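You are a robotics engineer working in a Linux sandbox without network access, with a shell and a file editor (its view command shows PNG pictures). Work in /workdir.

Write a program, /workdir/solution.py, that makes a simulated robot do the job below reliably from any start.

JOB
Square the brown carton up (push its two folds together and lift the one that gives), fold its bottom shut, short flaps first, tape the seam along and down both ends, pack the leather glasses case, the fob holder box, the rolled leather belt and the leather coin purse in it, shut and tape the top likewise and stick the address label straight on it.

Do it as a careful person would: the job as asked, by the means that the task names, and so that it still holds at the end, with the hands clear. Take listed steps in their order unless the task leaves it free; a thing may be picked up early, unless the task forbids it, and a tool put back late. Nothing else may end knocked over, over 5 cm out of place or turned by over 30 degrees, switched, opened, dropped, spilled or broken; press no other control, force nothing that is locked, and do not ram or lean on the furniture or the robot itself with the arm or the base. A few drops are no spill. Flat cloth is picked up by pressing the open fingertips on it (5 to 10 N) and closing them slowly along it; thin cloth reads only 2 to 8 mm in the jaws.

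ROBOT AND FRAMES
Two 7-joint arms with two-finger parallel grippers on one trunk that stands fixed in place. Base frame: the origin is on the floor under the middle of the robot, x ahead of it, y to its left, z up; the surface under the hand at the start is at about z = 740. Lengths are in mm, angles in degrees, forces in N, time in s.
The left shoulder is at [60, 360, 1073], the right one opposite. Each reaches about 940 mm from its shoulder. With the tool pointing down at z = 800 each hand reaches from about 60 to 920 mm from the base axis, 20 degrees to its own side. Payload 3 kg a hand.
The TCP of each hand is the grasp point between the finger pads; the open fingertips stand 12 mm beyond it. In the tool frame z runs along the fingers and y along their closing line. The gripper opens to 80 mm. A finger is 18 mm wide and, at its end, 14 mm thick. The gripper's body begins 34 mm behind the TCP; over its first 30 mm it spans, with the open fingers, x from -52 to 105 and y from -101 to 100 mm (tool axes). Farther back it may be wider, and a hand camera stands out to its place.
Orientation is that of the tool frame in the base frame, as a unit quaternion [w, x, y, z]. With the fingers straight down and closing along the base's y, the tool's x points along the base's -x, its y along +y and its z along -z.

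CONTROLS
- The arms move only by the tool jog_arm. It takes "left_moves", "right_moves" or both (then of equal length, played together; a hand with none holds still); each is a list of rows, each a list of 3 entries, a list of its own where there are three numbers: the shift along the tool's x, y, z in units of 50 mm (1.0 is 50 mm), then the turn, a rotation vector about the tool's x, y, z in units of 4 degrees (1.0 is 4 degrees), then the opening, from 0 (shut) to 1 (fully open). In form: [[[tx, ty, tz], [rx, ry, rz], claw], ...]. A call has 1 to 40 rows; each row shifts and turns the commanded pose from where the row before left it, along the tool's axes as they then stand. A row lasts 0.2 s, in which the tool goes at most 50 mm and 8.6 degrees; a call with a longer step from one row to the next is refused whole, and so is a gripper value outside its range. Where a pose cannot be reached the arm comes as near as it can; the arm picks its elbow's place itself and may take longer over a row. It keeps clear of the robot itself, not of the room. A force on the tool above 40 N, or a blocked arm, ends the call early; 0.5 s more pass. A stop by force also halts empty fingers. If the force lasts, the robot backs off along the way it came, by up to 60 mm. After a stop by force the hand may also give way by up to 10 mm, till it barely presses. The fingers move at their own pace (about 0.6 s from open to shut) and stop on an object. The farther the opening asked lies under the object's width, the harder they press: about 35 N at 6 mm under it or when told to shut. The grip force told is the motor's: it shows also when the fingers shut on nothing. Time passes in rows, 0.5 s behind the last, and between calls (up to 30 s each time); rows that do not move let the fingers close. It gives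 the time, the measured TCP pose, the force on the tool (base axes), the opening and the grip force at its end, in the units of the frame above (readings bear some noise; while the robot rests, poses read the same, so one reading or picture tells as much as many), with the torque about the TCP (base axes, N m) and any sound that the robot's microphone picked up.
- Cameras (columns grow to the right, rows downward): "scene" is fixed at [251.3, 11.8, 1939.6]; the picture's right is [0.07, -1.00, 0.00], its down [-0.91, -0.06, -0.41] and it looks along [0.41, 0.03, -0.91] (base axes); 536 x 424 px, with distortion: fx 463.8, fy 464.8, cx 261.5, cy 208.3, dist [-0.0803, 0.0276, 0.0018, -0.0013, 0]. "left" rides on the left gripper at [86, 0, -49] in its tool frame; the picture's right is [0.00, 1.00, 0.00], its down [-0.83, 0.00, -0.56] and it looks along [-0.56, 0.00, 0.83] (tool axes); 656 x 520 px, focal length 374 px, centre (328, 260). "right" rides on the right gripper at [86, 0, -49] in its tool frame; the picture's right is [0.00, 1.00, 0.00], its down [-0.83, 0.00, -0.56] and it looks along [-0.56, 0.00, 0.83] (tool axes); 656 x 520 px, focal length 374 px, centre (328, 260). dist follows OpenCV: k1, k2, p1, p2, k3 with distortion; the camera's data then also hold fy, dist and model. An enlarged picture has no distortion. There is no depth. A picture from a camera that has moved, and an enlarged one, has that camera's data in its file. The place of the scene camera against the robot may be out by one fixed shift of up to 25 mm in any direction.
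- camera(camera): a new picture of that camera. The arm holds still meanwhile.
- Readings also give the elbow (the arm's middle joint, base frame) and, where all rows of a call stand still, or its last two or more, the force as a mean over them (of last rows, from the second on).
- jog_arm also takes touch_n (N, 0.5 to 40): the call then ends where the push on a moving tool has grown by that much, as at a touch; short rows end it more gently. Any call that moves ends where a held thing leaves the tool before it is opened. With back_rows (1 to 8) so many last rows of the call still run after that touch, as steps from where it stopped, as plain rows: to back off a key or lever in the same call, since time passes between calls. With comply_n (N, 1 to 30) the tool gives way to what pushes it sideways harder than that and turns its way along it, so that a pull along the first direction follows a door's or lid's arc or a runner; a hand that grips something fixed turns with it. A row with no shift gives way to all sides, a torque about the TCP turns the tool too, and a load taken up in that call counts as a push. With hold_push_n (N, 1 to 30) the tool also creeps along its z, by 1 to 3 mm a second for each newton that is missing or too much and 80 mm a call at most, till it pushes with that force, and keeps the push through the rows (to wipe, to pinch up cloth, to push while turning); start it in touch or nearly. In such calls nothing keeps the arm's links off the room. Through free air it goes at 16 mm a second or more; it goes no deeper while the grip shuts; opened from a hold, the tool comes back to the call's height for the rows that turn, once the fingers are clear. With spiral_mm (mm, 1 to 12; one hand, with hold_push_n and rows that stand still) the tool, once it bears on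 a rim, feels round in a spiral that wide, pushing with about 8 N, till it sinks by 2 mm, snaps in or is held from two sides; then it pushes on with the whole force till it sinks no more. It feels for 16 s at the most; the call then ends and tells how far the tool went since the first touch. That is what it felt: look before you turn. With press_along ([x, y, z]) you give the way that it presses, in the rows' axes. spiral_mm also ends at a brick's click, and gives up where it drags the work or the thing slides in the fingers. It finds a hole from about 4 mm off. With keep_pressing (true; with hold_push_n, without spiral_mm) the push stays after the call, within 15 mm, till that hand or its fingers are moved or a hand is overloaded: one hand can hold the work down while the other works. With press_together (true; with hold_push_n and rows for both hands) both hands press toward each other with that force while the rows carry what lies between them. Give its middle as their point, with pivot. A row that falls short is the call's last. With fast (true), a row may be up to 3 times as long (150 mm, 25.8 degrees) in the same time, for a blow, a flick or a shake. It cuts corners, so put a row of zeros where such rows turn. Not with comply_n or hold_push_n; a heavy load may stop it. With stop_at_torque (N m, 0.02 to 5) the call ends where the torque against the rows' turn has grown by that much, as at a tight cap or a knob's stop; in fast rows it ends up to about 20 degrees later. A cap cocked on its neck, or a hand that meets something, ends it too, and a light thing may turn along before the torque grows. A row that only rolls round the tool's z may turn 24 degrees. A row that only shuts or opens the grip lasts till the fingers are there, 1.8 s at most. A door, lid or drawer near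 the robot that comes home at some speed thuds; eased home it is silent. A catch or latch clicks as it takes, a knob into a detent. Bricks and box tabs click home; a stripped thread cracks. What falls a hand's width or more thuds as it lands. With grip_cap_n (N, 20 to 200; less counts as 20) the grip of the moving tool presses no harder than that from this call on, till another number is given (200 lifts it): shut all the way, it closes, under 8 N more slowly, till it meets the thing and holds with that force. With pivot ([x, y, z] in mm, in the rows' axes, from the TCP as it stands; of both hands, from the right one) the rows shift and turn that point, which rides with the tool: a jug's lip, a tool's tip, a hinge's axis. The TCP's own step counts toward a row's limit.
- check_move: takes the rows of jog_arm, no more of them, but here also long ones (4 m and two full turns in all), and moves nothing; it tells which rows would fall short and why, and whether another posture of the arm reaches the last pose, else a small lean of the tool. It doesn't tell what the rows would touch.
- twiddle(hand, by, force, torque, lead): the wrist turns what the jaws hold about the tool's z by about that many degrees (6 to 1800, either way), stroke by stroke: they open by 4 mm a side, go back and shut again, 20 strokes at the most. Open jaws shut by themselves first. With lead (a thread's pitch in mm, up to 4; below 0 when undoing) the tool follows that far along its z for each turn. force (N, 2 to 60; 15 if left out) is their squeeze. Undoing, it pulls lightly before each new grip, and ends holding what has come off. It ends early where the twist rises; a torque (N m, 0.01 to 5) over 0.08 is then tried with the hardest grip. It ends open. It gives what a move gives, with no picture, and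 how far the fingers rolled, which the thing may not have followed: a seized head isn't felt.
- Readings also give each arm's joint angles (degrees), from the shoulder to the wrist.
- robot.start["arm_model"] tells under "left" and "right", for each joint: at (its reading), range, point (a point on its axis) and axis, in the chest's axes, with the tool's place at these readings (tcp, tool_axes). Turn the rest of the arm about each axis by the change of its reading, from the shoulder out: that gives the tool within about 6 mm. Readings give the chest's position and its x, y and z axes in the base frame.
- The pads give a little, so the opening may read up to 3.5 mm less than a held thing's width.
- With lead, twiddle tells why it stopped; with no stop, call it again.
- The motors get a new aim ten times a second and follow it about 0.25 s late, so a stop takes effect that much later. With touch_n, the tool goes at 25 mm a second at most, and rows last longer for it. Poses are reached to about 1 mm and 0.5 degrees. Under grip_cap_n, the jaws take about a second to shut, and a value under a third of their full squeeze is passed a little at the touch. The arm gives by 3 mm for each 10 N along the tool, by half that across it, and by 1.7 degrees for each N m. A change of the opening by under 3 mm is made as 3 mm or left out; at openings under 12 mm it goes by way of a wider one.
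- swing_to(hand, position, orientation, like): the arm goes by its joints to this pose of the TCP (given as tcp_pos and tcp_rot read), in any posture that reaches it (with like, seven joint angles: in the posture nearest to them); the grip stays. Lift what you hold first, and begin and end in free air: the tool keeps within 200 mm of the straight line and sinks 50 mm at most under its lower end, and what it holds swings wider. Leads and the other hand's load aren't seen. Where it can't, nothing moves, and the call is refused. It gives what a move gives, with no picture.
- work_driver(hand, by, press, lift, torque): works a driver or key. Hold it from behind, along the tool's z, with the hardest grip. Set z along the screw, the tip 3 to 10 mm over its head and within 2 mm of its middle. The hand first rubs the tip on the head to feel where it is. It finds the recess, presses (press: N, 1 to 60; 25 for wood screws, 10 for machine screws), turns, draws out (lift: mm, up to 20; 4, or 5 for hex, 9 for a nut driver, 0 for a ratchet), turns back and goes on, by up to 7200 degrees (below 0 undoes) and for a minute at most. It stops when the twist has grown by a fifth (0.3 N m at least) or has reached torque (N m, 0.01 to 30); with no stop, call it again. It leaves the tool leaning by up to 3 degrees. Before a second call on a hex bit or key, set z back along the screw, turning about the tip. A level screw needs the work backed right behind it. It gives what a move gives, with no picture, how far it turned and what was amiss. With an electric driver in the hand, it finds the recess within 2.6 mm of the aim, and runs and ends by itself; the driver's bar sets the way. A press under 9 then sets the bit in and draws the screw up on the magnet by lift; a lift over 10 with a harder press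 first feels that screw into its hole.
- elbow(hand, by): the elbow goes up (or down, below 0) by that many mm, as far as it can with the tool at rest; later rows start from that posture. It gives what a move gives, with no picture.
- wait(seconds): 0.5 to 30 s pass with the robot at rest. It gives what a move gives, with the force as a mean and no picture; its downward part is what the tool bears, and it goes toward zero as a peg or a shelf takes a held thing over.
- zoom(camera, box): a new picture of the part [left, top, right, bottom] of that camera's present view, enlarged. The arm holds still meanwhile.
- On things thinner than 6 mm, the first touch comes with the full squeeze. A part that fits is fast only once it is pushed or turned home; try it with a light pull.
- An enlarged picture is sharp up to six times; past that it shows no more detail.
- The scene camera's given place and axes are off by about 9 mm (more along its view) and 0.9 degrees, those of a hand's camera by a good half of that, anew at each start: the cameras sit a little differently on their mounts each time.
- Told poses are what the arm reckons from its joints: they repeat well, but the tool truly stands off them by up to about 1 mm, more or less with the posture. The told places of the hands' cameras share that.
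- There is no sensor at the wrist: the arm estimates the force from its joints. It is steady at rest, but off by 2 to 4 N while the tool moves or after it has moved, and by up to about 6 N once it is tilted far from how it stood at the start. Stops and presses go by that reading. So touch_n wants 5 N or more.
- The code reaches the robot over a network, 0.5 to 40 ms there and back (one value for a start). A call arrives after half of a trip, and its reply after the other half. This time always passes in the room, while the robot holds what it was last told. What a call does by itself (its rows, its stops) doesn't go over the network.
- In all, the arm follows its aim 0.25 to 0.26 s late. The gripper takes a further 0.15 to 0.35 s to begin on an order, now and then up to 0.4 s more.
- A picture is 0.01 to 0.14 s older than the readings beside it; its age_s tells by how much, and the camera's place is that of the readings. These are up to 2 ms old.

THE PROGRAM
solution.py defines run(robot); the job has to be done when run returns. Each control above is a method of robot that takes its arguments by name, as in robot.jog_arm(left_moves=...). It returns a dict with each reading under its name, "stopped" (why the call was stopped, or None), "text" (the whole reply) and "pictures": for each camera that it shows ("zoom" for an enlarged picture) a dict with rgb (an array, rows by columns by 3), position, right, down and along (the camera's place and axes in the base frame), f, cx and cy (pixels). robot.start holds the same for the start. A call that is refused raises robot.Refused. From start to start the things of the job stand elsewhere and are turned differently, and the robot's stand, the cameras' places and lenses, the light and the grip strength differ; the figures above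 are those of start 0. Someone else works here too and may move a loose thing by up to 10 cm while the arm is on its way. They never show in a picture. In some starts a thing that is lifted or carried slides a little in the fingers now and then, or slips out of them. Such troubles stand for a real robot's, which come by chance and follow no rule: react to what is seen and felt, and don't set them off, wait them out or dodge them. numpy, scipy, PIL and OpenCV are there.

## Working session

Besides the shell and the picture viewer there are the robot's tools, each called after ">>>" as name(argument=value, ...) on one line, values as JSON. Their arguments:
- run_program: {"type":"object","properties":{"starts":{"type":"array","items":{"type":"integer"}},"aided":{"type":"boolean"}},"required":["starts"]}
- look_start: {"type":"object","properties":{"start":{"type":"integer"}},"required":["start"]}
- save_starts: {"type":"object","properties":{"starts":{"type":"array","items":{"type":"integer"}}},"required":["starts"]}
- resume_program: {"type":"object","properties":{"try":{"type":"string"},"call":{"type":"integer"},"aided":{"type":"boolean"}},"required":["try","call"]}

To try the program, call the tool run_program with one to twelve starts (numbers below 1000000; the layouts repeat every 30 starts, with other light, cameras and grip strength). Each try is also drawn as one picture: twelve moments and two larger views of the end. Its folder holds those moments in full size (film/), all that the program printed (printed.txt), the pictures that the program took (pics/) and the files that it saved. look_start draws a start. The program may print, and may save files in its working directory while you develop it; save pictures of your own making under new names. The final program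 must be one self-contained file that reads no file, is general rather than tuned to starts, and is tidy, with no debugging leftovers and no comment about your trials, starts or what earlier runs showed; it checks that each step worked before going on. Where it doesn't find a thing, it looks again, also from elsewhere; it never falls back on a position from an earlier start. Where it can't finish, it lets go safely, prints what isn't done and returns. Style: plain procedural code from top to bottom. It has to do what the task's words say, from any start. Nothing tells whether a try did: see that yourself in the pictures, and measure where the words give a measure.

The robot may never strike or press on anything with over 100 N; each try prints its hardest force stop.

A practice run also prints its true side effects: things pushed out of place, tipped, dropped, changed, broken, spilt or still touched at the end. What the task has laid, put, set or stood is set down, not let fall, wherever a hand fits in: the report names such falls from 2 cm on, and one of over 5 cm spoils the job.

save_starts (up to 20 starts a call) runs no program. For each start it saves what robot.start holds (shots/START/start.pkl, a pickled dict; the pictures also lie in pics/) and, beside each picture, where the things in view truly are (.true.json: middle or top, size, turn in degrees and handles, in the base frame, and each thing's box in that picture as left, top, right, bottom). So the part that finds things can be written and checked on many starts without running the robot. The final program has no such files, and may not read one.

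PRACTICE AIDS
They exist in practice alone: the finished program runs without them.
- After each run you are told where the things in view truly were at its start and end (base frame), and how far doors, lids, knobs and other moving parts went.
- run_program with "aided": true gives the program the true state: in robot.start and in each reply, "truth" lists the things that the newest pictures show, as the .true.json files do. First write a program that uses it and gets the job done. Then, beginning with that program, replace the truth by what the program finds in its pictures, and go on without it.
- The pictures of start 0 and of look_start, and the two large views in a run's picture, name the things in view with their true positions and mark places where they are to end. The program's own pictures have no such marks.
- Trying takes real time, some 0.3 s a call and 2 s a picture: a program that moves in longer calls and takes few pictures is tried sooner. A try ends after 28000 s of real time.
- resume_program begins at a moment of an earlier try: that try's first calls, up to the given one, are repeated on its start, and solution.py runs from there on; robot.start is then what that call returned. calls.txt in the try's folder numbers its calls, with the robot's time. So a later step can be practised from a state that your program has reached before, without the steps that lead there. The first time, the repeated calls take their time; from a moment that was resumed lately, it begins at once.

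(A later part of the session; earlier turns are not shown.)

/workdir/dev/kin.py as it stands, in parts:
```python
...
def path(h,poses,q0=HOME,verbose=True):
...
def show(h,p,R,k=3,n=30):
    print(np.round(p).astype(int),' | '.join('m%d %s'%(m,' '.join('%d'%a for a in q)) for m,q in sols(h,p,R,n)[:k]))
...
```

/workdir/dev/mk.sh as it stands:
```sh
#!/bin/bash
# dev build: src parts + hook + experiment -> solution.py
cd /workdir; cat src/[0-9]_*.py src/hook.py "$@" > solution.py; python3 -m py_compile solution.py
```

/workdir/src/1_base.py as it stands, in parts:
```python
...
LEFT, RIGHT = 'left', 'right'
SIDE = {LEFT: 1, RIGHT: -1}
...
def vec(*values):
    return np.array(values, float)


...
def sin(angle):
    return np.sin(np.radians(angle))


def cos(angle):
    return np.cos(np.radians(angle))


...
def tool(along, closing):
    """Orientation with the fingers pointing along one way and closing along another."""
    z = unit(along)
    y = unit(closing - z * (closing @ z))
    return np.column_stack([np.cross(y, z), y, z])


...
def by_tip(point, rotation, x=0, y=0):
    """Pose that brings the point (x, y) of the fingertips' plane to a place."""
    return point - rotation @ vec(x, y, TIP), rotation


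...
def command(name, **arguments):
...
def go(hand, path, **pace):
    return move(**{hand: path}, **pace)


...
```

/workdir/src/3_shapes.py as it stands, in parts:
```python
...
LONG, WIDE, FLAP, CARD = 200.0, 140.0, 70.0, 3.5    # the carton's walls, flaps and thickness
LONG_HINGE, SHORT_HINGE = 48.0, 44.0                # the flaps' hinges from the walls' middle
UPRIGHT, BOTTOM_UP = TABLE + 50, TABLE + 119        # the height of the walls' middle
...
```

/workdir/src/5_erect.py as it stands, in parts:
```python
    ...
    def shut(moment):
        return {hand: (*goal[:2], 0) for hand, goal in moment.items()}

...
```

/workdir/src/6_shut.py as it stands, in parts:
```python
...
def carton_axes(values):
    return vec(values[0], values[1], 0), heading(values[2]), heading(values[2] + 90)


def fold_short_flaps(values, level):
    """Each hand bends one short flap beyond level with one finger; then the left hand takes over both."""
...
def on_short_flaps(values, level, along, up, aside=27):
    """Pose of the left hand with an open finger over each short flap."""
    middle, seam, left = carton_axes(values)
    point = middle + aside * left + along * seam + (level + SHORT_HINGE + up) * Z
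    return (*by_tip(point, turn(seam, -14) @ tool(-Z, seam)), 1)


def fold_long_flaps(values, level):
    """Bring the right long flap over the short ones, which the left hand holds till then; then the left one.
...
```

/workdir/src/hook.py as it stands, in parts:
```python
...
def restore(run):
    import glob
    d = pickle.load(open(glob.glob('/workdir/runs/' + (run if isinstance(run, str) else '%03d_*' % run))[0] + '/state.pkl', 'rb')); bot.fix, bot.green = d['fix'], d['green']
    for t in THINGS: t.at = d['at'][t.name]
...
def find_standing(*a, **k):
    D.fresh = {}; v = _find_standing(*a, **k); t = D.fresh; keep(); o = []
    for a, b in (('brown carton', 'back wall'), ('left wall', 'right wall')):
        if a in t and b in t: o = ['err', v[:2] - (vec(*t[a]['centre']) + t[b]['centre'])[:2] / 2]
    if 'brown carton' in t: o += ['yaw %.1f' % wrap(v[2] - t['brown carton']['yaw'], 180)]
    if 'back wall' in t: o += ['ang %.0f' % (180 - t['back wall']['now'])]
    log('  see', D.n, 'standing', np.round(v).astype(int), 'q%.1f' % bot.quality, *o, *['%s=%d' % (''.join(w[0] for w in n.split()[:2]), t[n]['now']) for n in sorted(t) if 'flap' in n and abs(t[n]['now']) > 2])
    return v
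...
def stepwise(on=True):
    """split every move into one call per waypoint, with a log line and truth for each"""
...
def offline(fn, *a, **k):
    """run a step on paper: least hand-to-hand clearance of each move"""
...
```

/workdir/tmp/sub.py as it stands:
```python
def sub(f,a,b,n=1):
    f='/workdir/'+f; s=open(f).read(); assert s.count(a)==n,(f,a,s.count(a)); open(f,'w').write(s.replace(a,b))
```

```bash
cd /workdir; ls runs | tail -20; ls runs/098_start2 | grep -v '^p_' | head -30; grep -n "def on_flap_edge" -A48 runs/098_start2/*.py | head -90; cat dev/show.py | head -60; nproc; df -h /workdir | tail -1
```

```text
093_start1
094_start1
095_start1
096_start0
096_start1
096_start6
096_start9
097_start0
098_start0
098_start2
098_start3
098_start6
098_start7
099_start2
100_start0
100_start17
100_start2
100_start6
101_start0
102_start0
calls.txt
film
film.png
log.txt
pics
printed.txt
s_1shut.png
s_2packed.png
s_fail.png
s_farB.png
s_nearB.png
solution.py
state.pkl
816:def on_flap_edge(hand, values, level, fold, depth):
817-    """Pose of a hand whose shut fingertips bear on the free edge of the long flap on its side."""
818-    middle, seam, left = carton_axes(values)
819-    side = SIDE[hand]
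820-    point = middle + side * (WIDE / 2 + CARD / 2 * cos(fold) - FLAP * sin(fold)) * left
821-    point += 42 * seam * (hand == RIGHT)
822-    point[2] = level + LONG_HINGE + FLAP * cos(fold) + np.interp(fold, [0, 60, 90], [0, CARD, CARD + 5])
823-    rotation = tool(-Z * cos(28) - side * left * sin(28), side * seam)
824-    return (*by_tip(point + depth * rotation[:, 2], rotation, x=-2), 0)
825-
826-
827-def fold_long_flaps(values, level):
828-    """Bring the right long flap over the short ones, which the left hand holds till then; then the left one.
829-
830-    The long flaps are pressed on their edges, so that the push also holds the carton to the table."""
831-    middle, seam, left = carton_axes(values)
832-
833-    def backing(gap, up):
834-        point = middle - (WIDE / 2 + CARD + gap) * left + (level + LONG_HINGE + up) * Z
835-        return (*by_tip(point, tool(-Z * cos(28) + left * sin(28), -seam), x=-9), 1)
836-
837-    def stroke(hand, folds, press=3):
838-        return [on_flap_edge(hand, values, level, fold, press) for fold in folds]
839-
840-    go(RIGHT, stroke(RIGHT, [values[4]], -50) + stroke(RIGHT, [values[4]], -12), step=25)
841-    go(RIGHT, stroke(RIGHT, np.linspace(values[4], 41, 6)), step=4)
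842-    go(LEFT, [on_short_flaps(values, level, 0, up, aside) for up, aside in ((18, 30), (45, 46), (100, 54))]
843-       + stroke(LEFT, [values[6]], -60), step=20)
844-    go(RIGHT, stroke(RIGHT, [50, 60, 70, 80, 90]) + stroke(RIGHT, [90], 8), step=4, rest=1)
845-    go(RIGHT, stroke(RIGHT, [75, 60, 45, 30], -2) + stroke(RIGHT, [25], -35), step=10)
846-    go(RIGHT, [backing(25, 80), backing(15, -20)], step=25)
847-    go(RIGHT, backing(0, -20), step=8)
848-    go(LEFT, stroke(LEFT, [values[6]], -12), step=20)
849-    go(LEFT, stroke(LEFT, np.linspace(values[6], 90, 10)) + stroke(LEFT, [90], 8), step=4, rest=1)
850-    go(LEFT, stroke(LEFT, [75, 60, 45, 30], -2) + stroke(LEFT, [25], -60), step=10)
851-    go(RIGHT, backing(30, 0), step=15)
852-
853-
854-def shut_end(values, level):
855-    """Fold the upper flaps, short ones first. Gives the carton's values afterwards."""
856-    fold_short_flaps(values, level)
857-    fold_long_flaps(values, level)
858-    return find_standing(level, vec(*values[:4], 40, 87, 40, 87))
859-
860-
861-# ---------------------------------------------------------------- taping
862-
863-GUN_GRIP = vec(-38, -18, 0), tool(vec(sin(25), 0, -cos(25)), -Y)    # the hand's pose in the gun's frame
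864-GUN_PLACES = 560, 900, -500, -100
#!/usr/bin/env python3
"""show.py [-r run[_startN]] [-t lines] [-c cols] [-s scale] [-g regex] names... : logs + montage of the last run (all its starts)"""
import sys,glob,os,argparse,re
sys.path.insert(0,'/workdir/tmp'); from mont import mont
a=argparse.ArgumentParser(); a.add_argument('-r'); a.add_argument('-g'); a.add_argument('-c',type=int,default=3); a.add_argument('-s',type=float,default=.7); a.add_argument('-q',action='store_true'); a.add_argument('-t',type=int,default=60); a.add_argument('n',nargs='*'); a=a.parse_args()
r=a.r or max(os.path.basename(p)[:3] for p in glob.glob('/workdir/runs/[0-9]*'))
ds=sorted(glob.glob('/workdir/runs/'+(r if '_' in r else r+'_*'))); fs=[]
for d in ds:
    print('==',os.path.basename(d))
    if not a.q and os.path.exists(d+'/log.txt'):
        L=[re.sub(r' \(the readings.*|; the commanded pose.*','',re.sub(r'(?<=\S) +',' ',l.rstrip()))[:200] for l in open(d+'/log.txt') if not a.g or re.search(a.g,l)]
        print('\n'.join(L[-a.t:]))
    fs+=[f for n in a.n or ['*'] for f in sorted(glob.glob(d+'/s_'+n+'.png'))]
if fs: mont(fs,'/workdir/tmp/m.png',a.c,a.s,labels=[f.split('/')[-2][4:]+' '+os.path.basename(f)[2:-4] for f in fs])
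2
/dev/vda        252G  4.1G   78G   6% /
```

```bash
cd /workdir; python3 dev/show.py -r 098 -t 7 -g 'STAGE|RETRY|FAIL|!|standing' nothing; cat tmp/sub.py
```

```text
== 098_start0
  see 84 standing [643 -4 90 36 0 0 1 1] q1.7 err [0.9 0.6] yaw -0.1 ang 36
  see 100 standing [646 0 41 98 1 1 1 0] q1.6 err [0. 0.4] yaw -0.0 ang 98
  see 112 standing [648 -35 0 91 3 1 1 0] q1.5 err [0.8 0.1] yaw 0.1 ang 91
  see 138 standing [643 -30 -3 88 41 90 45 89] q1.6 err [-0.4 0.2] yaw 0.0 ang 88 bb=39 fb=45 lb=87 rb=87
  ! 153 ['stopped in row 5 (right hand): the held thing left the tool
  FAIL pick_gun:912 [ 20 31 -10 123 9 1 -178] [ 693.9 -267.8 844.6] F [-0.8 -0.1 1.4]
FAILED stopped in row 5 (right hand): the held thing left the tool
== 098_start2
  see 194 standing [649 -36 0 93 1 0 0 0] q1.6 err [ 0.2 -0.9] yaw 0.1 ang 87 fb=90 lb=89
  see 204 standing [649 -36 0 93 -58 1 -56 0] q1.6 err [0.4 1.3] yaw 0.1 ang 87 bb=90 bt=-57 fb=90 ft=-56
  see 277 standing [650 -36 0 93 -59 -1 -56 0] q1.6 err [1. 0.3] yaw 0.2 ang 87 bb=90 bt=-57 fb=90 ft=-56
  see 286 standing [650 -37 2 93 -4 -1 -6 0] q1.6 err [ 0.1 -0.4] yaw 0.5 ang 87 bb=90 bt=-4 fb=90 ft=-5
  ! 305 ['stopped in row 26 (left hand): the force on the tool passed its limit at 41 N
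  FAIL fold_long_flaps:849 [ 16 32 13 103 32 35 -86] [657.4 2. 912.6] F [-0.9 0. 3.2]
FAILED stopped in row 26 (left hand): the force on the tool passed its limit at 41 N
== 098_start3
  see 290 standing [652 -38 -1 93 -57 0 -57 0] q1.7 err [ 0.9 -1.5] yaw 0.3 ang 87 bb=90 bt=-57 fb=90 ft=-56
  see 299 standing [652 -41 1 93 -1 -1 -6 0] q1.6 err [ 0.7 -2.5] yaw -0.2 ang 87 bb=90 bt=-3 fb=90 ft=-3
  see 309 standing [652 -41 1 93 -15 -1 -19 0] q1.6 err [ 0.7 -2.4] yaw -0.5 ang 87 bb=90 bt=-16 fb=90 ft=-16
  see 318 standing [651 -41 1 93 -1 -2 -6 0] q1.6 err [ 0.3 -2.2] yaw 0.0 ang 87 bb=90 bt=-3 fb=90 ft=-3
  ! 337 ['stopped in row 26 (left hand): the force on the tool passed its limit at 42 N
  FAIL fold_long_flaps:849 [ 18 32 12 102 32 36 -87] [658.9 -4.1 913.9] F [ 2.1 -1.4 3.7]
FAILED stopped in row 26 (left hand): the force on the tool passed its limit at 42 N
== 098_start6
  see 312 standing [642 -34 0 90 30 90 32 90] q1.7 err [-1.6 -1.1] yaw -0.1 ang 90 bb=90 bt=29 fb=90 ft=30 lb=89 lt=84 rt=84
  ! 341 ['heard: snap']
  ! 346 ["stopped in row 12 (right hand): touch
  see 353 standing [643 -27 -2 90 90 90 87 90] q1.6 err [-1.4 -0.4] yaw -0.4 ang 90 bt=90 fb=90 ft=90 lb=89 lt=90 rt=90
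  ! 377 ['right hand out of reach, approached as far as the arm can: row 3 (row 3: joint 5, 6 at its end (1 is at the shoulder); short by 18.0 mm and 7.0 degrees)']
  FAIL stick_label:1247 [ 38 24 -28 101 163 -33 -42] [ 632.4 -309.1 989.9] F [ 2.6 -1.4 -1. ]
FAILED a pose was out of reach
== 098_start7
  see 194 standing [650 -36 0 93 2 1 1 0] q1.6 err [ 1.8 -0.3] yaw 0.2 ang 87 bb=90 fb=90
  see 204 standing [650 -34 0 93 -59 1 -58 0] q1.6 err [1.7 1. ] yaw -0.3 ang 87 bb=90 bt=-56 fb=90 ft=-57
  see 277 standing [653 -35 0 93 -59 -1 -58 -1] q1.7 err [ 1.6 -0.2] yaw -0.4 ang 87 bt=-56 fb=90 ft=-57 lb=89
  see 286 standing [652 -36 0 92 -4 -1 -5 0] q1.6 err [ 1. -0.1] yaw 0.5 ang 87 bb=90 bt=-4 fb=90 ft=-4
  ! 305 ['stopped in row 26 (left hand): the force on the tool passed its limit at 42 N
  FAIL fold_long_flaps:849 [ 16 32 13 102 31 36 -86] [659. 1.2 913.8] F [-1.3 -0.3 2.8]
FAILED stopped in row 26 (left hand): the force on the tool passed its limit at 42 N
def sub(f,a,b,n=1):
    f='/workdir/'+f; s=open(f).read(); assert s.count(a)==n,(f,a,s.count(a)); open(f,'w').write(s.replace(a,b))
```

```bash
cd /workdir; python3 - <<'E'
s=open('src/6_shut.py').read()
a=s.index('def fold_long_flaps'); b=s.index('def shut_end')
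new='''def fold_long_flaps(values, level):
    """Bring the right long flap over the short ones, which the left hand holds till then; then the left one.

    The flaps are pressed on their edges, so that the push also holds the carton to the table,
    and each is kept shut till its crease takes."""
    middle, seam, left = carton_axes(values)

    def on_edge(hand, fold, press):
        side = SIDE[hand]
        point = middle + side * (WIDE / 2 + CARD / 2 * cos(fold) - FLAP * sin(fold)) * left + 42 * seam * (hand == RIGHT)
        point[2] = level + LONG_HINGE + FLAP * cos(fold) + np.interp(fold, [0, 60, 90], [0, CARD, CARD + 5])
        rotation = tool(-Z * cos(28) - side * left * sin(28), side * seam)
        return (*by_tip(point + press * rotation[:, 2], rotation, x=-2), 0)

    def stroke(hand, folds, press=3):
        return [on_edge(hand, fold, press) for fold in folds]

    def keep_shut(hand):
        go(hand, on_edge(hand, 90, 6), step=4)
        command('wait', seconds=30)
        go(hand, stroke(hand, [75, 60, 45, 30], -2) + [on_edge(hand, 25, -45)], step=10)

    def backing(gap, up):
        point = middle - (WIDE / 2 + CARD + gap) * left + (level + LONG_HINGE + up) * Z
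        return (*by_tip(point, tool(-Z * cos(28) + left * sin(28), -seam), x=-9), 1)

    go(RIGHT, [on_edge(RIGHT, values[4], -50), on_edge(RIGHT, values[4], -12)], step=25)
    go(RIGHT, stroke(RIGHT, np.linspace(values[4], 41, 6)), step=4)
    go(LEFT, [on_short_flaps(values, level, 0, up, aside) for up, aside in ((18, 30), (45, 46), (100, 54))]
       + [on_edge(LEFT, values[6], -60)], step=20)
    go(RIGHT, stroke(RIGHT, [50, 60, 70, 80, 90]), step=4)
    keep_shut(RIGHT)
    go(RIGHT, [backing(25, 80), backing(15, -20)], step=25)
    go(RIGHT, backing(0, -20), step=8)
    go(LEFT, on_edge(LEFT, values[6], -12), step=20)
    go(LEFT, stroke(LEFT, np.linspace(values[6], 90, 10)), step=4)
    keep_shut(LEFT)
    go(RIGHT, backing(30, 0), step=15)


'''
open('src/6_shut.py','w').write(s[:a]+new+s[b:])
E
cat > dev/x3.py <<'E'
def main():
    restore('098_start2')
    v=find_standing(UPRIGHT,vec(650,-37,2,93,-4,0,-6,0))
    fold_short_flaps(v,UPRIGHT)
    stepwise(2)
    fold_long_flaps(v,UPRIGHT)
    stepwise(False)
    find_standing(UPRIGHT, vec(*v[:4], 40, 87, 40, 87))
E
dev/mk.sh dev/x3.py; sed -n 280,290p runs/098_start2/calls.txt | cut -c1-150
```

```text
280 598.3 s jog_arm
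281 601.4 s jog_arm
282 603.8 s jog_arm
283 606.9 s swing_to
284 609.0 s swing_to
285 609.0 s camera
286 609.1 s camera
287 612.0 s jog_arm
288 614.9 s jog_arm
289 616.0 s jog_arm
290 620.5 s jog_arm
```

>>> resume_program(try="098_start2", call=286, aided=true)

```text
start 2: the program ran to its end; ended at 759 s after 110 calls; force stops 0; side effects: none; picture: runs/103_start2/film.png
truly, at the start (base frame, mm): brown carton middle [706.0, 116.0, 742.0], turned -86.0 degrees; leather glasses case middle [825.0, 345.0, 761.0], turned -94.0 degrees; brown carton inside top [665.0, 113.0, 813.0], turned -86.0 degrees; fob holder box middle [730.0, 346.0, 763.0], turned -87.0 degrees; rolled leather belt middle [636.0, 398.0, 760.0], turned 119.0 degrees; leather coin purse middle [637.0, 298.0, 757.0], turned -3.0 degrees; address label middle [809.0, -433.0, 815.0], turned -95.0 degrees; brown carton back bottom flap middle [633.0, -30.0, 751.0], turned to 0.0 degrees (shut 90.0, open 0.0); brown carton back wall middle [717.0, -24.0, 751.0], turned to 178.0 degrees (shut 90.0, open 0.0); red tape gun middle [730.0, -269.0, 769.0], turned 7.0 degrees; brown carton back top flap middle [800.0, -18.0, 751.0], turned to 0.0 degrees (shut 90.0, open 0.0); brown carton front bottom flap middle [623.0, 110.0, 742.0], turned to 0.0 degrees (shut 90.0, open 0.0); brown carton left bottom flap middle [625.0, 140.0, 748.0], turned to 0.0 degrees (shut 90.0, open 0.0); brown carton left wall middle [704.0, 146.0, 748.0], turned to 2.0 degrees (shut 90.0, open 0.0); brown carton front top flap middle [790.0, 122.0, 742.0], turned to 0.0 degrees (shut 90.0, open 0.0); order board middle [730.0, 346.0, 743.0], turned -91.0 degrees
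truly, at the end (base frame, mm): brown carton middle [643.0, 35.0, 790.0], turned 1.0 degrees; fob holder box middle [600.0, -38.0, 794.0], turned -178.0 degrees; leather coin purse middle [690.0, -35.0, 816.0], turned 2.0 degrees; address label middle [809.0, -433.0, 815.0], turned -95.0 degrees; brown carton back top flap middle [648.0, -88.0, 867.0], turned to 36.8 degrees (shut 90.0, open 0.0); brown carton front top flap middle [644.0, 11.0, 865.0], turned to 41.8 degrees (shut 90.0, open 0.0); brown carton left top flap middle [580.0, -39.0, 836.0], turned to 86.5 degrees (shut 90.0, open 0.0); brown carton right top flap middle [712.0, -36.0, 837.0], turned to 86.0 degrees (shut 90.0, open 0.0); brown carton back wall middle [649.0, -109.0, 790.0], turned to 90.7 degrees (shut 90.0, open 0.0); brown carton left wall middle [544.0, -40.0, 790.0], turned to 89.3 degrees (shut 90.0, open 0.0); brown carton front bottom flap middle [644.0, -1.0, 742.0], turned to 90.0 degrees (shut 90.0, open 0.0); brown carton back bottom flap middle [648.0, -73.0, 742.0], turned to 90.0 degrees (shut 90.0, open 0.0); brown carton right bottom flap middle [712.0, -36.0, 745.0], turned to 89.7 degrees (shut 90.0, open 0.0); red tape gun middle [733.0, -270.0, 769.0], turned 7.0 degrees
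truly, parts that move: brown carton back bottom flap turns from 90 (shut) to 0 (open) degrees: 0 at the start, -7 to 90.3 on the way, 90 at the end; brown carton back wall turns from 90 (shut) to 0 (open) degrees: 178 at the start, 45 to 178 on the way, 90.7 at the end; brown carton back top flap turns from 90 (shut) to 0 (open) degrees: 0 at the start, -113.9 to 90.1 on the way, 36.8 at the end; brown carton front bottom flap turns from 90 (shut) to 0 (open) degrees: 0 at the start, -5.2 to 90.3 on the way, 90 at the end; brown carton left bottom flap turns from 90 (shut) to 0 (open) degrees: 0 at the start, 0 to 119.8 on the way, 89.7 at the end; brown carton left wall turns from 90 (shut) to 0 (open) degrees: 2 at the start, 2 to 135 on the way, 89.3 at the end; brown carton front top flap turns from 90 (shut) to 0 (open) degrees: 0 at the start, -113.5 to 90.3 on the way, 41.8 at the end; brown carton left top flap turns from 90 (shut) to 0 (open) degrees: 0 at the start, -0.2 to 107.5 on the way, 86.5 at the end
```

```bash
cd /workdir; python3 dev/show.py -t 130 nothing | sed 's/fold_long_flaps/flf/' | awk '/##/{printf " |%s\n", substr($0,index($0,"##")+3); next}{printf "%s", $0}' | cut -c1-210
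```

```text
== 103_start2  see 5 standing [650 -37 2 93 -3 -1 -7 0] q1.6 err [ 0.2 -0.3] yaw 0.6 ang 87 bb=90 bt=-4 fb=90 ft=-59 fold_short_flaps:805 l (536 -37 840) e(2 -0 5) F(-3 0 9) o809 fold_short_flaps:805 r (767 -38
18 flf:850 r (695 -125 929) e(0 -0 0) F(2 1 -2) o0 |19 @644,34,790 y0.0 t90 bbf=90 btf=-4 bw=92 fbf=90 ftf=-5 ltf=94 rbf=89 rtf=94
20 flf:851 r (695 -118 920) e(0 -0 5) F(-2 1 9) o0 |21 @644,34,790 y0.0 t90 bbf=90 btf=-2 bw=92 fbf=90 ftf=-5 ltf=94 rbf=89 rtf=94
22 flf:851 r (695 -106 920) e(1 0 5) F(-0 -1 6) o0 |23 @644,34,790 y0.0 t90 bbf=90 btf=6 bw=92 fbf=90 ftf=-5 ltf=94 rbf=89 rtf=94
24 flf:851 r (695 -96 918) e(1 0 4) F(0 0 4) o0 |25 @644,34,790 y0.0 t90 bbf=90 btf=15 bw=92 fbf=90 ftf=-5 ltf=94 rbf=89 rtf=94
26 flf:851 r (694 -85 914) e(1 1 4) F(4 -1 5) o0 |27 @644,34,790 y0.0 t90 bbf=90 btf=24 bw=92 fbf=90 ftf=-5 ltf=94 rbf=89 rtf=94
28 flf:851 r (694 -75 909) e(1 0 3) F(2 0 3) o0 |29 @644,34,790 y0.0 t90 bbf=90 btf=33 bw=92 fbf=90 ftf=-5 ltf=94 rbf=89 rtf=94
30 flf:851 r (694 -67 903) e(1 0 3) F(2 2 0) o0 |31 @644,34,790 y0.0 t90 bbf=90 btf=42 bw=92 fbf=90 ftf=-5 ltf=94 rbf=89 rtf=94
32 flf:852 l (649 -4 863) e(-0 -0 -0) F(-1 -2 -0) o80 |33 @644,35,790 y0.0 t90 btf=42 bw=92 fbf=90 ftf=-5 lbf=89 ltf=83 rbf=89 rtf=88
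34 flf:852 l (649 12 890) e(0 0 -1) F(-1 -1 -1) o80 |35 @644,35,790 y0.0 t90 btf=42 bw=92 fbf=90 ftf=-5 lbf=89 ltf=83 rbf=89 rtf=88
36 flf:852 l (649 20 945) e(0 0 -1) F(-0 -2 -0) o80 |37 @644,35,790 y0.0 t90 bbf=90 btf=42 bw=92 fbf=90 ftf=-5 ltf=83 rbf=89 rtf=88
38 flf:852 l (647 78 970) e(0 -0 -0) F(-1 -2 1) o0 |39 @644,35,790 y0.0 t90 bbf=90 btf=42 bw=92 fbf=90 ftf=-5 ltf=83 rbf=89 rtf=88
40 flf:854 r (693 -60 895) e(0 -1 2) F(3 -1 2) o0 |41 @644,35,790 y0.0 t90 bbf=90 btf=51 bw=92 fbf=90 ftf=-5 ltf=84 rbf=89 rtf=88
42 flf:854 r (693 -53 885) e(0 -1 1) F(1 1 3) o0 |43 @644,35,790 y0.0 t90 bbf=90 btf=61 bw=92 fbf=90 ftf=-5 ltf=86 rbf=89 rtf=88
44 flf:854 r (693 -48 876) e(0 -1 2) F(1 -1 4) o0 |45 @644,35,790 y1.0 t90 bbf=90 btf=70 bw=92 fbf=90 ftf=-5 ltf=87 rbf=89 rtf=89
46 flf:854 r (693 -44 866) e(0 -1 2) F(1 -1 3) o0 |47 @644,36,790 y1.0 t90 bbf=90 btf=79 bw=92 fbf=90 ftf=-5 lbf=89 ltf=88 rbf=89 rtf=89
48 flf:854 r (693 -42 855) e(1 -1 1) F(0 -1 3) o0 |49 @644,36,790 y1.0 t90 bbf=90 btf=89 bw=92 fbf=90 ftf=-5 lbf=89 ltf=89 rbf=89 rtf=89
50 keep_shut:842 r (693 -42 855) e(1 -2 4) F(-0 -3 6) o0 |51 @644,36,790 y1.0 t90 bbf=90 btf=90 bw=92 fbf=90 ftf=-5 lbf=89 ltf=89 rbf=89 rtf=89
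53 keep_shut:844 r (693 -47 874) e(0 0 0) F(-1 0 -1) o0 |54 @643,36,790 y1.0 t90 bbf=90 btf=71 bw=92 fbf=90 ftf=-5 ltf=87 rbf=89 rtf=89
55 keep_shut:844 r (693 -55 889) e(0 -1 1) F(0 1 -1) o0 |56 @643,36,790 y1.0 t90 bbf=90 btf=56 bw=92 fbf=90 ftf=-5 ltf=85 rbf=89 rtf=88
57 keep_shut:844 r (693 -65 902) e(0 0 1) F(1 2 -1) o0 |58 @643,36,790 y1.0 t90 bbf=90 btf=42 bw=92 fbf=90 ftf=-5 ltf=83 rbf=89 rtf=88
59 keep_shut:844 r (694 -80 912) e(0 0 0) F(1 0 -0) o0 |60 @643,36,790 y1.0 t90 bbf=90 btf=40 bw=92 fbf=90 ftf=-5 ltf=82 rbf=89 rtf=88
61 keep_shut:844 r (694 -106 952) e(-0 -0 0) F(-0 2 -2) o0 |62 @643,36,790 y1.0 t90 bbf=90 btf=40 bw=92 fbf=90 ftf=-5 ltf=82 rbf=89 rtf=88
63 flf:856 r (653 -148 925) e(0 0 0) F(2 2 0) o80 |64 @643,36,790 y1.0 t90 bbf=90 btf=40 bw=92 ftf=-5 ltf=82 rbf=89 rtf=88
65 flf:856 r (653 -138 825) e(-0 1 0) F(-0 1 -0) o80 |66 @643,36,790 y1.0 t90 bbf=90 btf=40 bw=92 ftf=-5 lbf=89 ltf=82 rbf=89 rtf=88
67 flf:857 r (653 -123 824) e(0 0 -0) F(-1 1 -1) o80 |68 @643,36,790 y1.0 t90 bbf=90 btf=40 bw=92 ftf=-5 lbf=89 ltf=82 rbf=89 rtf=88
69 flf:858 l (648 56 927) e(-0 -0 -0) F(0 -1 1) o0 |70 @643,36,790 y1.0 t90 bbf=90 btf=40 bw=92 ftf=-5 lbf=89 ltf=82 rbf=89 rtf=88
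71 flf:859 l (648 49 919) e(0 0 5) F(-4 -0 10) o0 |72 @643,36,790 y1.0 t90 bbf=90 btf=40 bw=92 ftf=-3 lbf=89 ltf=82 rbf=89 rtf=88
73 flf:859 l (650 38 920) e(1 2 4) F(-3 2 9) o0 |74 @645,35,790 y1.0 t90 bbf=90 btf=39 bw=92 ftf=4 lbf=89 ltf=82 rbf=89 rtf=88
75 flf:859 l (651 24 917) e(2 1 4) F(0 1 9) o0 |76 @645,35,790 y1.0 t90 bbf=90 btf=36 bw=91 ftf=15 lbf=89 ltf=83 rbf=89 rtf=87
77 flf:859 l (651 12 913) e(2 1 3) F(1 1 6) o0 |78 @645,35,790 y1.0 t90 bbf=90 btf=36 bw=90 ftf=26 lbf=89 ltf=84 rbf=89 rtf=86
79 flf:859 l (651 -1 906) e(2 0 2) F(0 1 4) o0 |80 @645,35,790 y1.0 t90 bbf=90 btf=36 bw=90 ftf=38 lbf=89 ltf=86 rbf=89 rtf=86
81 flf:859 l (651 -11 896) e(1 0 1) F(1 1 4) o0 |82 @645,35,790 y1.0 t90 bbf=90 btf=36 bw=90 ftf=49 lbf=89 ltf=87 rbf=89 rtf=86
83 flf:859 l (651 -18 886) e(1 1 1) F(-1 2 3) o0 |84 @645,35,790 y1.0 t90 bbf=90 btf=36 bw=90 ftf=59 lbf=89 ltf=87 rbf=89 rtf=87
85 flf:859 l (650 -24 876) e(1 1 1) F(-2 4 4) o0 |86 @644,34,790 y1.0 t90 bbf=90 btf=36 bw=90 fbf=90 ftf=69 ltf=88 rbf=89 rtf=88
87 flf:859 l (650 -28 866) e(0 1 1) F(-2 3 4) o0 |88 @644,34,790 y1.0 t90 bbf=90 btf=36 bw=90 fbf=90 ftf=80 ltf=89 rbf=89 rtf=88
89 flf:859 l (650 -30 855) e(0 1 2) F(-2 4 6) o0 |90 @644,34,790 y1.0 t90 bbf=90 btf=36 bw=90 fbf=90 ftf=90 ltf=89 rbf=89 rtf=89
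91 keep_shut:842 l (650 -30 855) e(0 2 4) F(-4 6 10) o0 |92 @644,34,790 y1.0 t90 bbf=90 btf=36 bw=90 fbf=90 ftf=90 ltf=90 rbf=89 rtf=90
94 keep_shut:844 l (650 -26 874) e(-0 -1 1) F(-3 -1 2) o0 |95 @644,35,790 y1.0 t90 bbf=90 btf=36 bw=90 fbf=90 ftf=72 ltf=88 rbf=89 rtf=88
96 keep_shut:844 l (650 -18 888) e(0 0 0) F(-1 1 1) o0 |97 @644,35,790 y1.0 t90 bbf=90 btf=36 bw=90 ftf=58 lbf=89 ltf=87 rbf=89 rtf=87
98 keep_shut:844 l (649 -7 902) e(0 -0 0) F(-2 -1 1) o0 |99 @643,35,790 y2.0 t90 bbf=90 btf=36 bw=90 ftf=43 lbf=89 ltf=86 rbf=89 rtf=86
100 keep_shut:844 l (649 8 912) e(0 -0 0) F(-1 -1 -1) o0 |101 @643,35,790 y2.0 t90 bbf=90 btf=36 bw=90 ftf=42 lbf=89 ltf=86 rbf=89 rtf=86
102 keep_shut:844 l (648 34 952) e(-0 -0 0) F(-1 -1 1) o0 |103 @643,35,790 y1.0 t90 bbf=90 btf=36 bw=90 ftf=41 lbf=89 ltf=86 rbf=89 rtf=86
104 flf:861 r (653 -153 845) e(-0 1 0) F(-0 2 0) o80 |105 @643,35,790 y1.0 t90 bbf=90 btf=36 bw=90 ftf=41 lbf=89 ltf=86 rbf=89 rtf=86
  see 110 standing [646 -38 2 91 39 89 41 89] q1.6 err [ 0.2 -0.6] yaw 0.6 ang 89 bb=90 bt=36 fb=90 ft=41 lb=89 lt=86 rb=89 rt=86real s 228 robot s 758 calls 110
```

```bash
cd /workdir; cp src/6_shut.py tmp/6_backing.py; python3 - <<'E'
s=open('src/6_shut.py').read()
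a=s.index('def fold_long_flaps'); b=s.index('def shut_end')
new='''def fold_long_flaps(values, level):
    """Fold the right long flap and then the left one; each hand holds on till the other has its flap half shut.

    The flaps are pressed on their edges, so that the push also holds the carton to the table,
    and each is kept shut till its crease takes."""
    middle, seam, left = carton_axes(values)

    def on_edge(hand, fold, press=3):
        side = SIDE[hand]
        point = middle + side * (WIDE / 2 + CARD / 2 * cos(fold) - FLAP * sin(fold)) * left + 42 * seam * (hand == RIGHT)
        point[2] = level + LONG_HINGE + FLAP * cos(fold) + np.interp(fold, [0, 60, 90], [0, CARD, CARD + 5])
        rotation = tool(-Z * cos(28) - side * left * sin(28), side * seam)
        return (*by_tip(point + press * rotation[:, 2], rotation, x=-2), 0)

    def start_folding(hand, fold):
        go(hand, [on_edge(hand, fold, -50), on_edge(hand, fold, -12)], step=25)
        go(hand, [on_edge(hand, now) for now in np.linspace(fold, 41, 6)], step=4)

    def keep_shut(hand):
        go(hand, [on_edge(hand, fold) for fold in (50, 60, 70, 80, 90)] + [on_edge(hand, 90, 8)], step=4)
        command('wait', seconds=30)

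    def leave(hand):
        go(hand, [on_edge(hand, fold, -4) for fold in (75, 60, 45, 30)] + [on_edge(hand, 15, -45)], step=10)

    start_folding(RIGHT, values[4])
    go(LEFT, [on_short_flaps(values, level, 0, up, aside) for up, aside in ((18, 30), (45, 46), (100, 54))]
       + [on_edge(LEFT, values[6], -60)], step=20)
    keep_shut(RIGHT)
    start_folding(LEFT, values[6])
    leave(RIGHT)
    keep_shut(LEFT)
    leave(LEFT)


'''
open('src/6_shut.py','w').write(s[:a]+new+s[b:])
E
cat dev/paper.py; dev/mk.sh dev/x3.py; python3 - <<'E'
exec(open('/workdir/dev/paper.py').read())
v=vec(648,-35,0,91,-3,0,-5,0)
offline(lambda: (fold_short_flaps(v,UPRIGHT),fold_long_flaps(v,UPRIGHT)))
E
```

```text
"""offline: exec this; gives src + hook with hands at their sides"""
import glob,sys
for _f in sorted(glob.glob('/workdir/src/[0-9]_*.py'))+['/workdir/src/hook.py']: exec(compile(open(_f).read(),_f,'exec'))
sys.path.insert(0,'/workdir/dev'); sys.path.insert(0,'/workdir/tmp')
for h in SIDE: bot.aim[h]=(vec(620,240*SIDE[h],1100),down(-65*SIDE[h])); bot.claw[h]=1
import json
def layouts():
    for d in sorted(glob.glob('/workdir/shots/*'), key=lambda d: int(d.split('/')[-1])):
        T={}
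        for f in glob.glob(d+'/pics/*.true.json'):
            j=json.load(open(f)); j=j if isinstance(j,list) else j.get('things',j)
            for t in j: T[t['name']]=t
        yield int(d.split('/')[-1]),T
def solids(T):
    o={}
    for n,t in T.items():
        c=vec(*t['centre']) if 'centre' in t else None
        if n=='red tape gun':
            for k,v in dict(roll=drum(56,-29,29,*HUB[:2]),handle=HANDLE,head=block(60,50,-29,29,125,-40)).items(): o[k]=v@turn(Z,t['yaw']).T+c
        elif n=='address label': o['label']=block(100,150,-75,2)@turn(Z,t['yaw']).T+c
        elif any(k in n for k in('leather','fob','order board')) and 'goal' not in n:
            s=t['size']; o[n]=block(s[0],s[1],-s[2]/2,s[2]/2)@turn(Z,t['yaw']).T+c
    return o
def against(poses):
    """least clearance between hands at poses [(p,R,claw)] and the things, per layout"""
    out=[]
    for k,T in layouts():
        S=solids(T); out.append((*min((gjk(u,v),i,j) for P in poses for i,u in fine_hand(*P).items() for j,v in S.items()),k))
    return [('%.0f'%a,*b) for a,*b in sorted(out)]
fold_short_flaps:25 gap 28 L.slab R.slab at 5.00
fold_short_flaps:27 gap 31 L.slab R.slab at 0.25
fold_short_flaps:28 gap 40 L.slab R.slab at 1.00
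fold_short_flaps:30 gap 34 L.slab R.box at 3.00
fold_short_flaps:32 gap 19 L.box R.slab at 3.00
fold_short_flaps:34 gap 19 L.box R.slab at 0.50
start_folding:60 gap 15 L.box R.f1 at 6.00
fold_long_flaps:70 gap 16 L.box R.f1 at 0.25Traceback (most recent call last):
  File "/workdir/src/1_base.py", line 88, in command
    reply = getattr(bot.robot, name)(**arguments)
            ~~~~~~~^^^^^^^^^^^^^^^^^
AttributeError: 'NoneType' object has no attribute 'wait'

During handling of the above exception, another exception occurred:

Traceback (most recent call last):
  File "<stdin>", line 3, in <module>
  File "/workdir/src/hook.py", line 171, in offline
    try: fn(*a, **k)
         ~~^^^^^^^^^
  File "<stdin>", line 3, in <lambda>
  File "/workdir/src/6_shut.py", line 72, in fold_long_flaps
    keep_shut(RIGHT)
    ~~~~~~~~~^^^^^^^
  File "/workdir/src/6_shut.py", line 64, in keep_shut
    command('wait', seconds=30)
    ~~~~~~~^^^^^^^^^^^^^^^^^^^^
  File "/workdir/src/hook.py", line 18, in command
    try: r = _command(name, **kw)
             ~~~~~~~~^^^^^^^^^^^^
  File "/workdir/src/1_base.py", line 89, in command
    except bot.robot.Refused as refusal:
           ^^^^^^^^^^^^^^^^^
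AttributeError: 'NoneType' object has no attribute 'Refused'
```

```bash
cd /workdir; echo "command=lambda *a,**k: None" >> dev/paper.py; python3 - <<'E'
exec(open('/workdir/dev/paper.py').read())
v=vec(648,-35,0,91,-3,0,-5,0)
offline(lambda: (fold_short_flaps(v,UPRIGHT),fold_long_flaps(v,UPRIGHT)))
E
```

```text
fold_short_flaps:25 gap 28 L.slab R.slab at 5.00
fold_short_flaps:27 gap 31 L.slab R.slab at 0.25
fold_short_flaps:28 gap 40 L.slab R.slab at 1.00
fold_short_flaps:30 gap 34 L.slab R.box at 3.00
fold_short_flaps:32 gap 19 L.box R.slab at 3.00
fold_short_flaps:34 gap 19 L.box R.slab at 0.50
start_folding:60 gap 15 L.box R.f1 at 6.00
fold_long_flaps:70 gap 16 L.box R.f1 at 0.25
start_folding:60 gap 7 L.f1 R.box at 6.00
leave:67 gap 11 L.f1 R.box at 0.25
```

```bash
cd /workdir; python3 - <<'E'
import sys; sys.path.insert(0,'tmp')
from sub import sub
sub('src/6_shut.py',"""        point = middle + side * (WIDE / 2 + CARD / 2 * cos(fold) - FLAP * sin(fold)) * left + 42 * seam * (hand == RIGHT)
""","""        point = middle + side * (WIDE / 2 + CARD / 2 * cos(fold) - FLAP * sin(fold)) * left + (18 - 24 * side) * seam
""")
exec(open('/workdir/dev/paper.py').read())
v=vec(648,-35,0,91,-3,0,-5,0)
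offline(lambda: (fold_short_flaps(v,UPRIGHT),fold_long_flaps(v,UPRIGHT)))
E
cat > dev/x3.py <<'E'
def main():
    restore(RUN)
    v=find_standing(UPRIGHT,vec(650,-37,2,93,-4,0,-6,0))
    fold_short_flaps(v,UPRIGHT)
    stepwise(2)
    fold_long_flaps(v,UPRIGHT)
    stepwise(False)
    find_standing(UPRIGHT, vec(*v[:4], 40, 87, 40, 87))
RUN='098_start2'
E
dev/mk.sh dev/x3.py
```

```text
fold_short_flaps:25 gap 28 L.slab R.slab at 5.00
fold_short_flaps:27 gap 31 L.slab R.slab at 0.25
fold_short_flaps:28 gap 40 L.slab R.slab at 1.00
fold_short_flaps:30 gap 34 L.slab R.box at 3.00
fold_short_flaps:32 gap 19 L.box R.slab at 3.00
fold_short_flaps:34 gap 19 L.box R.slab at 0.50
start_folding:60 gap 15 L.box R.f1 at 6.00
fold_long_flaps:70 gap 16 L.box R.f1 at 0.25
start_folding:60 gap 12 L.f1 R.box at 6.00
leave:67 gap 14 L.f1 R.box at 0.25
```

>>> resume_program(try="098_start2", call=286, aided=true)

```text
start 2: the program ran to its end; ended at 755 s after 106 calls; force stops 0; side effects: none; picture: runs/104_start2/film.png
truly, at the start (base frame, mm): brown carton middle [706.0, 116.0, 742.0], turned -86.0 degrees; leather glasses case middle [825.0, 345.0, 761.0], turned -94.0 degrees; brown carton inside top [665.0, 113.0, 813.0], turned -86.0 degrees; fob holder box middle [730.0, 346.0, 763.0], turned -87.0 degrees; rolled leather belt middle [636.0, 398.0, 760.0], turned 119.0 degrees; leather coin purse middle [637.0, 298.0, 757.0], turned -3.0 degrees; address label middle [809.0, -433.0, 815.0], turned -95.0 degrees; brown carton back bottom flap middle [633.0, -30.0, 751.0], turned to 0.0 degrees (shut 90.0, open 0.0); brown carton back wall middle [717.0, -24.0, 751.0], turned to 178.0 degrees (shut 90.0, open 0.0); red tape gun middle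 [730.0, -269.0, 769.0], turned 7.0 degrees; brown carton back top flap middle [800.0, -18.0, 751.0], turned to 0.0 degrees (shut 90.0, open 0.0); brown carton front bottom flap middle [623.0, 110.0, 742.0], turned to 0.0 degrees (shut 90.0, open 0.0); brown carton left bottom flap middle [625.0, 140.0, 748.0], turned to 0.0 degrees (shut 90.0, open 0.0); brown carton left wall middle [704.0, 146.0, 748.0], turned to 2.0 degrees (shut 90.0, open 0.0); brown carton front top flap middle [790.0, 122.0, 742.0], turned to 0.0 degrees (shut 90.0, open 0.0); order board middle [730.0, 346.0, 743.0], turned -91.0 degrees
truly, at the end (base frame, mm): brown carton middle [641.0, 33.0, 790.0], turned 2.0 degrees; fob holder box middle [600.0, -39.0, 794.0], turned -179.0 degrees; leather coin purse middle [690.0, -37.0, 816.0], turned 1.0 degrees; address label middle [809.0, -433.0, 815.0], turned -95.0 degrees; brown carton front top flap middle [642.0, 9.0, 864.0], turned to 43.5 degrees (shut 90.0, open 0.0); brown carton back top flap middle [651.0, -86.0, 864.0], turned to 43.6 degrees (shut 90.0, open 0.0); brown carton left top flap middle [580.0, -39.0, 835.0], turned to 88.4 degrees (shut 90.0, open 0.0); brown carton right top flap middle [713.0, -38.0, 835.0], turned to 88.5 degrees (shut 90.0, open 0.0); brown carton back wall middle [652.0, -110.0, 790.0], turned to 92.7 degrees (shut 90.0, open 0.0); brown carton left wall middle [545.0, -42.0, 790.0], turned to 87.3 degrees (shut 90.0, open 0.0); brown carton front bottom flap middle [642.0, -3.0, 742.0], turned to 90.0 degrees (shut 90.0, open 0.0); brown carton back bottom flap middle [651.0, -75.0, 742.0], turned to 90.0 degrees (shut 90.0, open 0.0); red tape gun middle [733.0, -270.0, 769.0], turned 7.0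 degrees
truly, parts that move: brown carton back bottom flap turns from 90 (shut) to 0 (open) degrees: 0 at the start, 0 to 90.2 on the way, 90 at the end; brown carton back wall turns from 90 (shut) to 0 (open) degrees: 178 at the start, 92.7 to 178 on the way, 92.7 at the end; brown carton back top flap turns from 90 (shut) to 0 (open) degrees: 0 at the start, -4.5 to 90.3 on the way, 43.6 at the end; brown carton front bottom flap turns from 90 (shut) to 0 (open) degrees: 0 at the start, 0 to 90.2 on the way, 90 at the end; brown carton left bottom flap turns from 90 (shut) to 0 (open) degrees: 0 at the start, 0 to 89.9 on the way, 89.7 at the end; brown carton left wall turns from 90 (shut) to 0 (open) degrees: 2 at the start, 2 to 87.3 on the way, 87.3 at the end; brown carton front top flap turns from 90 (shut) to 0 (open) degrees: 0 at the start, -5.4 to 90.3 on the way, 43.5 at the end; brown carton left top flap turns from 90 (shut) to 0 (open) degrees: -0.2 at the start, -0.2 to 107.4 on the way, 88.4 at the end
```

```bash
cd /workdir; cat > dev/steps.sh <<'E'
python3 /workdir/dev/show.py -t ${1:-130} nothing | sed -E 's/ (bbf|fbf|lbf|rbf)=(89|90)//g; s/ t90//; s/fold_long_flaps/flf/' | awk '/##/{printf " |%s\n", substr($0,index($0,"##")+3); next}{printf "%s ", $0}' | cut -c1-${2:-170}
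E
chmod +x dev/steps.sh; dev/steps.sh | tail -32
```

```text
38 flf:850 l (641 77 970) e(-0 0 0) F(-1 -1 0) o0  |39 @642,34,790 y1.0 btf=43 bw=92 ftf=-5 ltf=83 rtf=88
40 keep_shut:843 r (693 -60 893) e(-0 -0 0) F(1 1 2) o0  |41 @642,34,790 y1.0 btf=52 bw=92 ftf=-5 ltf=84 rtf=88
42 keep_shut:843 r (693 -53 884) e(0 -1 0) F(1 -0 2) o0  |43 @641,35,790 y1.0 btf=61 bw=92 ftf=-5 ltf=86 rtf=88
44 keep_shut:843 r (693 -47 876) e(1 -1 2) F(2 -0 4) o0  |45 @641,36,790 y1.0 btf=69 bw=92 ftf=-5 ltf=87 rtf=89
46 keep_shut:843 r (692 -44 865) e(0 -1 1) F(-1 -3 3) o0  |47 @641,36,790 y1.0 btf=80 bw=92 ftf=-5 ltf=88 rtf=89
48 keep_shut:843 r (692 -43 855) e(0 -1 1) F(1 -1 3) o0  |49 @641,36,790 y1.0 btf=89 bw=92 ftf=-5 ltf=89 rtf=89
50 keep_shut:843 r (693 -41 854) e(1 -2 5) F(-4 -4 10) o0  |51 @641,37,790 y2.0 btf=90 bw=92 ftf=-5 ltf=90 rtf=90
53 start_folding:839 l (641 73 962) e(-0 0 1) F(-1 -1 -0) o0  |54 @642,37,790 y2.0 btf=90 bw=92 ftf=-5 ltf=90 rtf=90
55 start_folding:839 l (641 55 928) e(-1 0 0) F(-2 -1 -0) o0  |56 @642,37,790 y2.0 btf=90 bw=92 ftf=-5 ltf=90 rtf=90
57 start_folding:840 l (642 48 920) e(-0 0 6) F(-4 1 10) o0  |58 @642,37,790 y2.0 btf=90 bw=92 ftf=-3 ltf=90 rtf=90
59 start_folding:840 l (642 36 920) e(-1 -0 5) F(-4 -0 8) o0  |60 @642,37,790 y2.0 btf=90 bw=92 ftf=6 ltf=90 rtf=90
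61 start_folding:840 l (642 24 918) e(-0 -1 4) F(-3 -1 7) o0  |62 @642,37,790 y2.0 btf=90 bw=92 ftf=16 ltf=90 rtf=90
63 start_folding:840 l (643 13 914) e(-0 -1 3) F(-2 -1 5) o0  |64 @642,37,790 y2.0 btf=90 bw=92 ftf=25 ltf=90 rtf=90
65 start_folding:840 l (643 3 908) e(-0 -1 2) F(-1 -0 4) o0  |66 @642,37,790 y2.0 btf=90 bw=92 ftf=35 ltf=90 rtf=90
67 start_folding:840 l (643 -6 902) e(-0 0 2) F(-2 0 4) o0  |68 @642,37,790 y2.0 btf=90 bw=92 ftf=44 ltf=90 rtf=90
69 leave:847 r (692 -48 876) e(-0 -0 0) F(1 2 0) o0  |70 @642,37,790 y2.0 btf=69 bw=92 ftf=44 ltf=88 rtf=89
71 leave:847 r (693 -56 890) e(0 -0 -0) F(1 1 -1) o0  |72 @642,37,790 y2.0 btf=54 bw=92 ftf=44 ltf=88 rtf=88
73 leave:847 r (692 -67 903) e(-0 0 -1) F(2 4 -2) o0  |74 @642,37,790 y2.0 btf=43 bw=92 ftf=44 ltf=88 rtf=88
75 leave:847 r (692 -81 913) e(-1 1 -0) F(0 2 -2) o0  |76 @642,37,790 y2.0 btf=43 bw=92 ftf=44 ltf=88 rtf=88
77 leave:847 r (694 -118 956) e(-1 0 0) F(1 2 -1) o0  |78 @642,37,790 y2.0 btf=43 bw=92 ftf=44 ltf=88 rtf=88
79 keep_shut:843 l (643 -13 893) e(-0 1 0) F(-0 1 4) o0  |80 @642,37,790 y2.0 btf=43 bw=92 ftf=53 ltf=88 rtf=88
81 keep_shut:843 l (644 -21 884) e(0 -0 0) F(-0 2 4) o0  |82 @642,36,790 y2.0 btf=43 bw=92 ftf=62 ltf=88 rtf=88
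83 keep_shut:843 l (644 -25 875) e(0 1 1) F(-3 1 5) o0  |84 @642,36,790 y2.0 btf=43 bw=92 ftf=71 ltf=89 rtf=88
85 keep_shut:843 l (644 -29 865) e(0 1 1) F(-2 1 5) o0  |86 @642,35,790 y2.0 btf=43 bw=92 ftf=81 ltf=89 rtf=88
87 keep_shut:843 l (644 -30 856) e(0 1 2) F(-3 2 6) o0  |88 @642,34,790 y2.0 btf=43 bw=92 ftf=90 ltf=89 rtf=89
89 keep_shut:843 l (645 -32 855) e(1 1 6) F(-4 4 13) o0  |90 @643,33,790 y2.0 btf=43 bw=92 ftf=90 ltf=90 rtf=90
92 leave:847 l (643 -25 876) e(-0 0 0) F(-3 -1 1) o0  |93 @641,34,790 y2.0 btf=43 bw=92 ftf=70 ltf=89 rtf=88
94 leave:847 l (643 -18 889) e(-0 -0 -1) F(0 0 1) o0  |95 @641,34,790 y2.0 btf=43 bw=92 ftf=56 ltf=88 rtf=88
96 leave:847 l (643 -7 903) e(-0 -1 -0) F(-1 -1 0) o0  |97 @641,33,790 y2.0 btf=43 bw=92 ftf=43 ltf=88 rtf=88
98 leave:847 l (642 8 912) e(-0 -1 -1) F(-1 -1 0) o0  |99 @641,33,790 y2.0 btf=43 bw=92 ftf=43 ltf=88 rtf=88
100 leave:847 l (642 44 955) e(-1 -1 -1) F(-0 -1 0) o0  |101 @641,33,790 y2.0 btf=43 bw=92 ftf=43 ltf=88 rtf=88
  see 106 standing [646 -39 2 93 44 85 44 90] q1.7 err [-0.4 -0.4] yaw -0.0 ang 87 bb=90 bt=43 fb=90 ft=43 lb=89 lt=88 rt=88 real s 198 robot s 755 calls 106 
```

```bash
cd /workdir; grep -l "left the tool" runs/*/log.txt; for d in $(grep -l "left the tool" runs/*/log.txt); do echo == $d; grep -B3 -A3 "left the tool" $d | cut -c1-170; done; echo; grep -h "slip" runs/0[89]*/log.txt runs/10*/log.txt | awk '{printf "%s ", $3}'
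```

```text
runs/025_start27/log.txt
runs/098_start0/log.txt
runs/100_start2/log.txt
== runs/025_start27/log.txt
  ## 8 90a @666,87,859 y-119.0 t90 bbf=-15 bw=130
9  l (706 154 863) e(1 -0 1|1) F(0 1 2) o40
9  r (676 -115 863) e(0 -1 0|1) F(3 -3 3) o39
    ! stopped in row 6 (right hand): the held thing left the tool; the commanded pose is now the measured one []
{'left': array([-15.,  50.,  22.,  95.,  69.,  67.,  42.]), 'right': array([-134.,  -57.,  131.,  103.,  115.,  102.,   41.])}
  ## 10 fail @672,87,859 y-112.0 t89 bbf=-16 bw=142 rbf=2
== runs/098_start0/log.txt
  see 144 tape gun [ 731.2 -250.2    1.3] q1.8 err [-0.8  0.8  0.3]
  see 146 tape gun [ 731.4 -250.4    1.2] q1.8 err [-0.6  0.6  0.2]
  see 148 tape gun [ 732.  -250.4    1. ] q1.8 err [0.  0.6 0. ]
  ! 153 ['stopped in row 5 (right hand): the held thing left the tool; the commanded pose is now the measured one']
  FAIL pick_gun:912 [  20   31  -10  123    9    1 -178] [ 693.9 -267.8  844.6] F [-0.8 -0.1  1.4]
FAILED stopped in row 5 (right hand): the held thing left the tool; the commanded pose is now the measured one
  ## 154 fail @649,42,859 y177.0 t90 bbf=39 bw=91 lbf=87 rbf=87
real s 313 robot s 318 calls 154
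== runs/100_start2/log.txt
  see 127 tape gun [ 730.8 -268.5    7.5] q1.8 err [0.8 0.5 0.5]
  see 129 tape gun [ 731.  -268.2    7.4] q1.8 err [1.  0.8 0.4]
  see 131 tape gun [ 731.4 -268.2    7.4] q1.8 err [1.4 0.8 0.4]
  ! 138 ['heard: thud', 'stopped in row 16 (right hand): the held thing left the tool; the commanded pose is now the measured one']
  FAIL lay_tape:988 [  -3   23    4   94   69   72 -122] [ 742.1 -190.  1122.2] F [ 0.2  1.8 -1.7]
RETRY 138 stopped in row 16 (right hand): the held thing left the tool; the commanded pose is now th
  ## 139 retry138 @650,9,859 y177.0 t90 bbf=52 bw=92 fbf=41 lbf=88 rbf=88
  see 144 tape gun [ 817.1 -269.2 -101.1] q0.0 err [ -49.9 -101.2   66.9]
  see 146 tape gun [ 808.1 -395.2 -101.1] q0.0 err [ -58.9 -227.2   66.9]

1234 1941 2499 1368 1714 2421 2056 1847 1213 1706 2235 2038 1971 14824 
```

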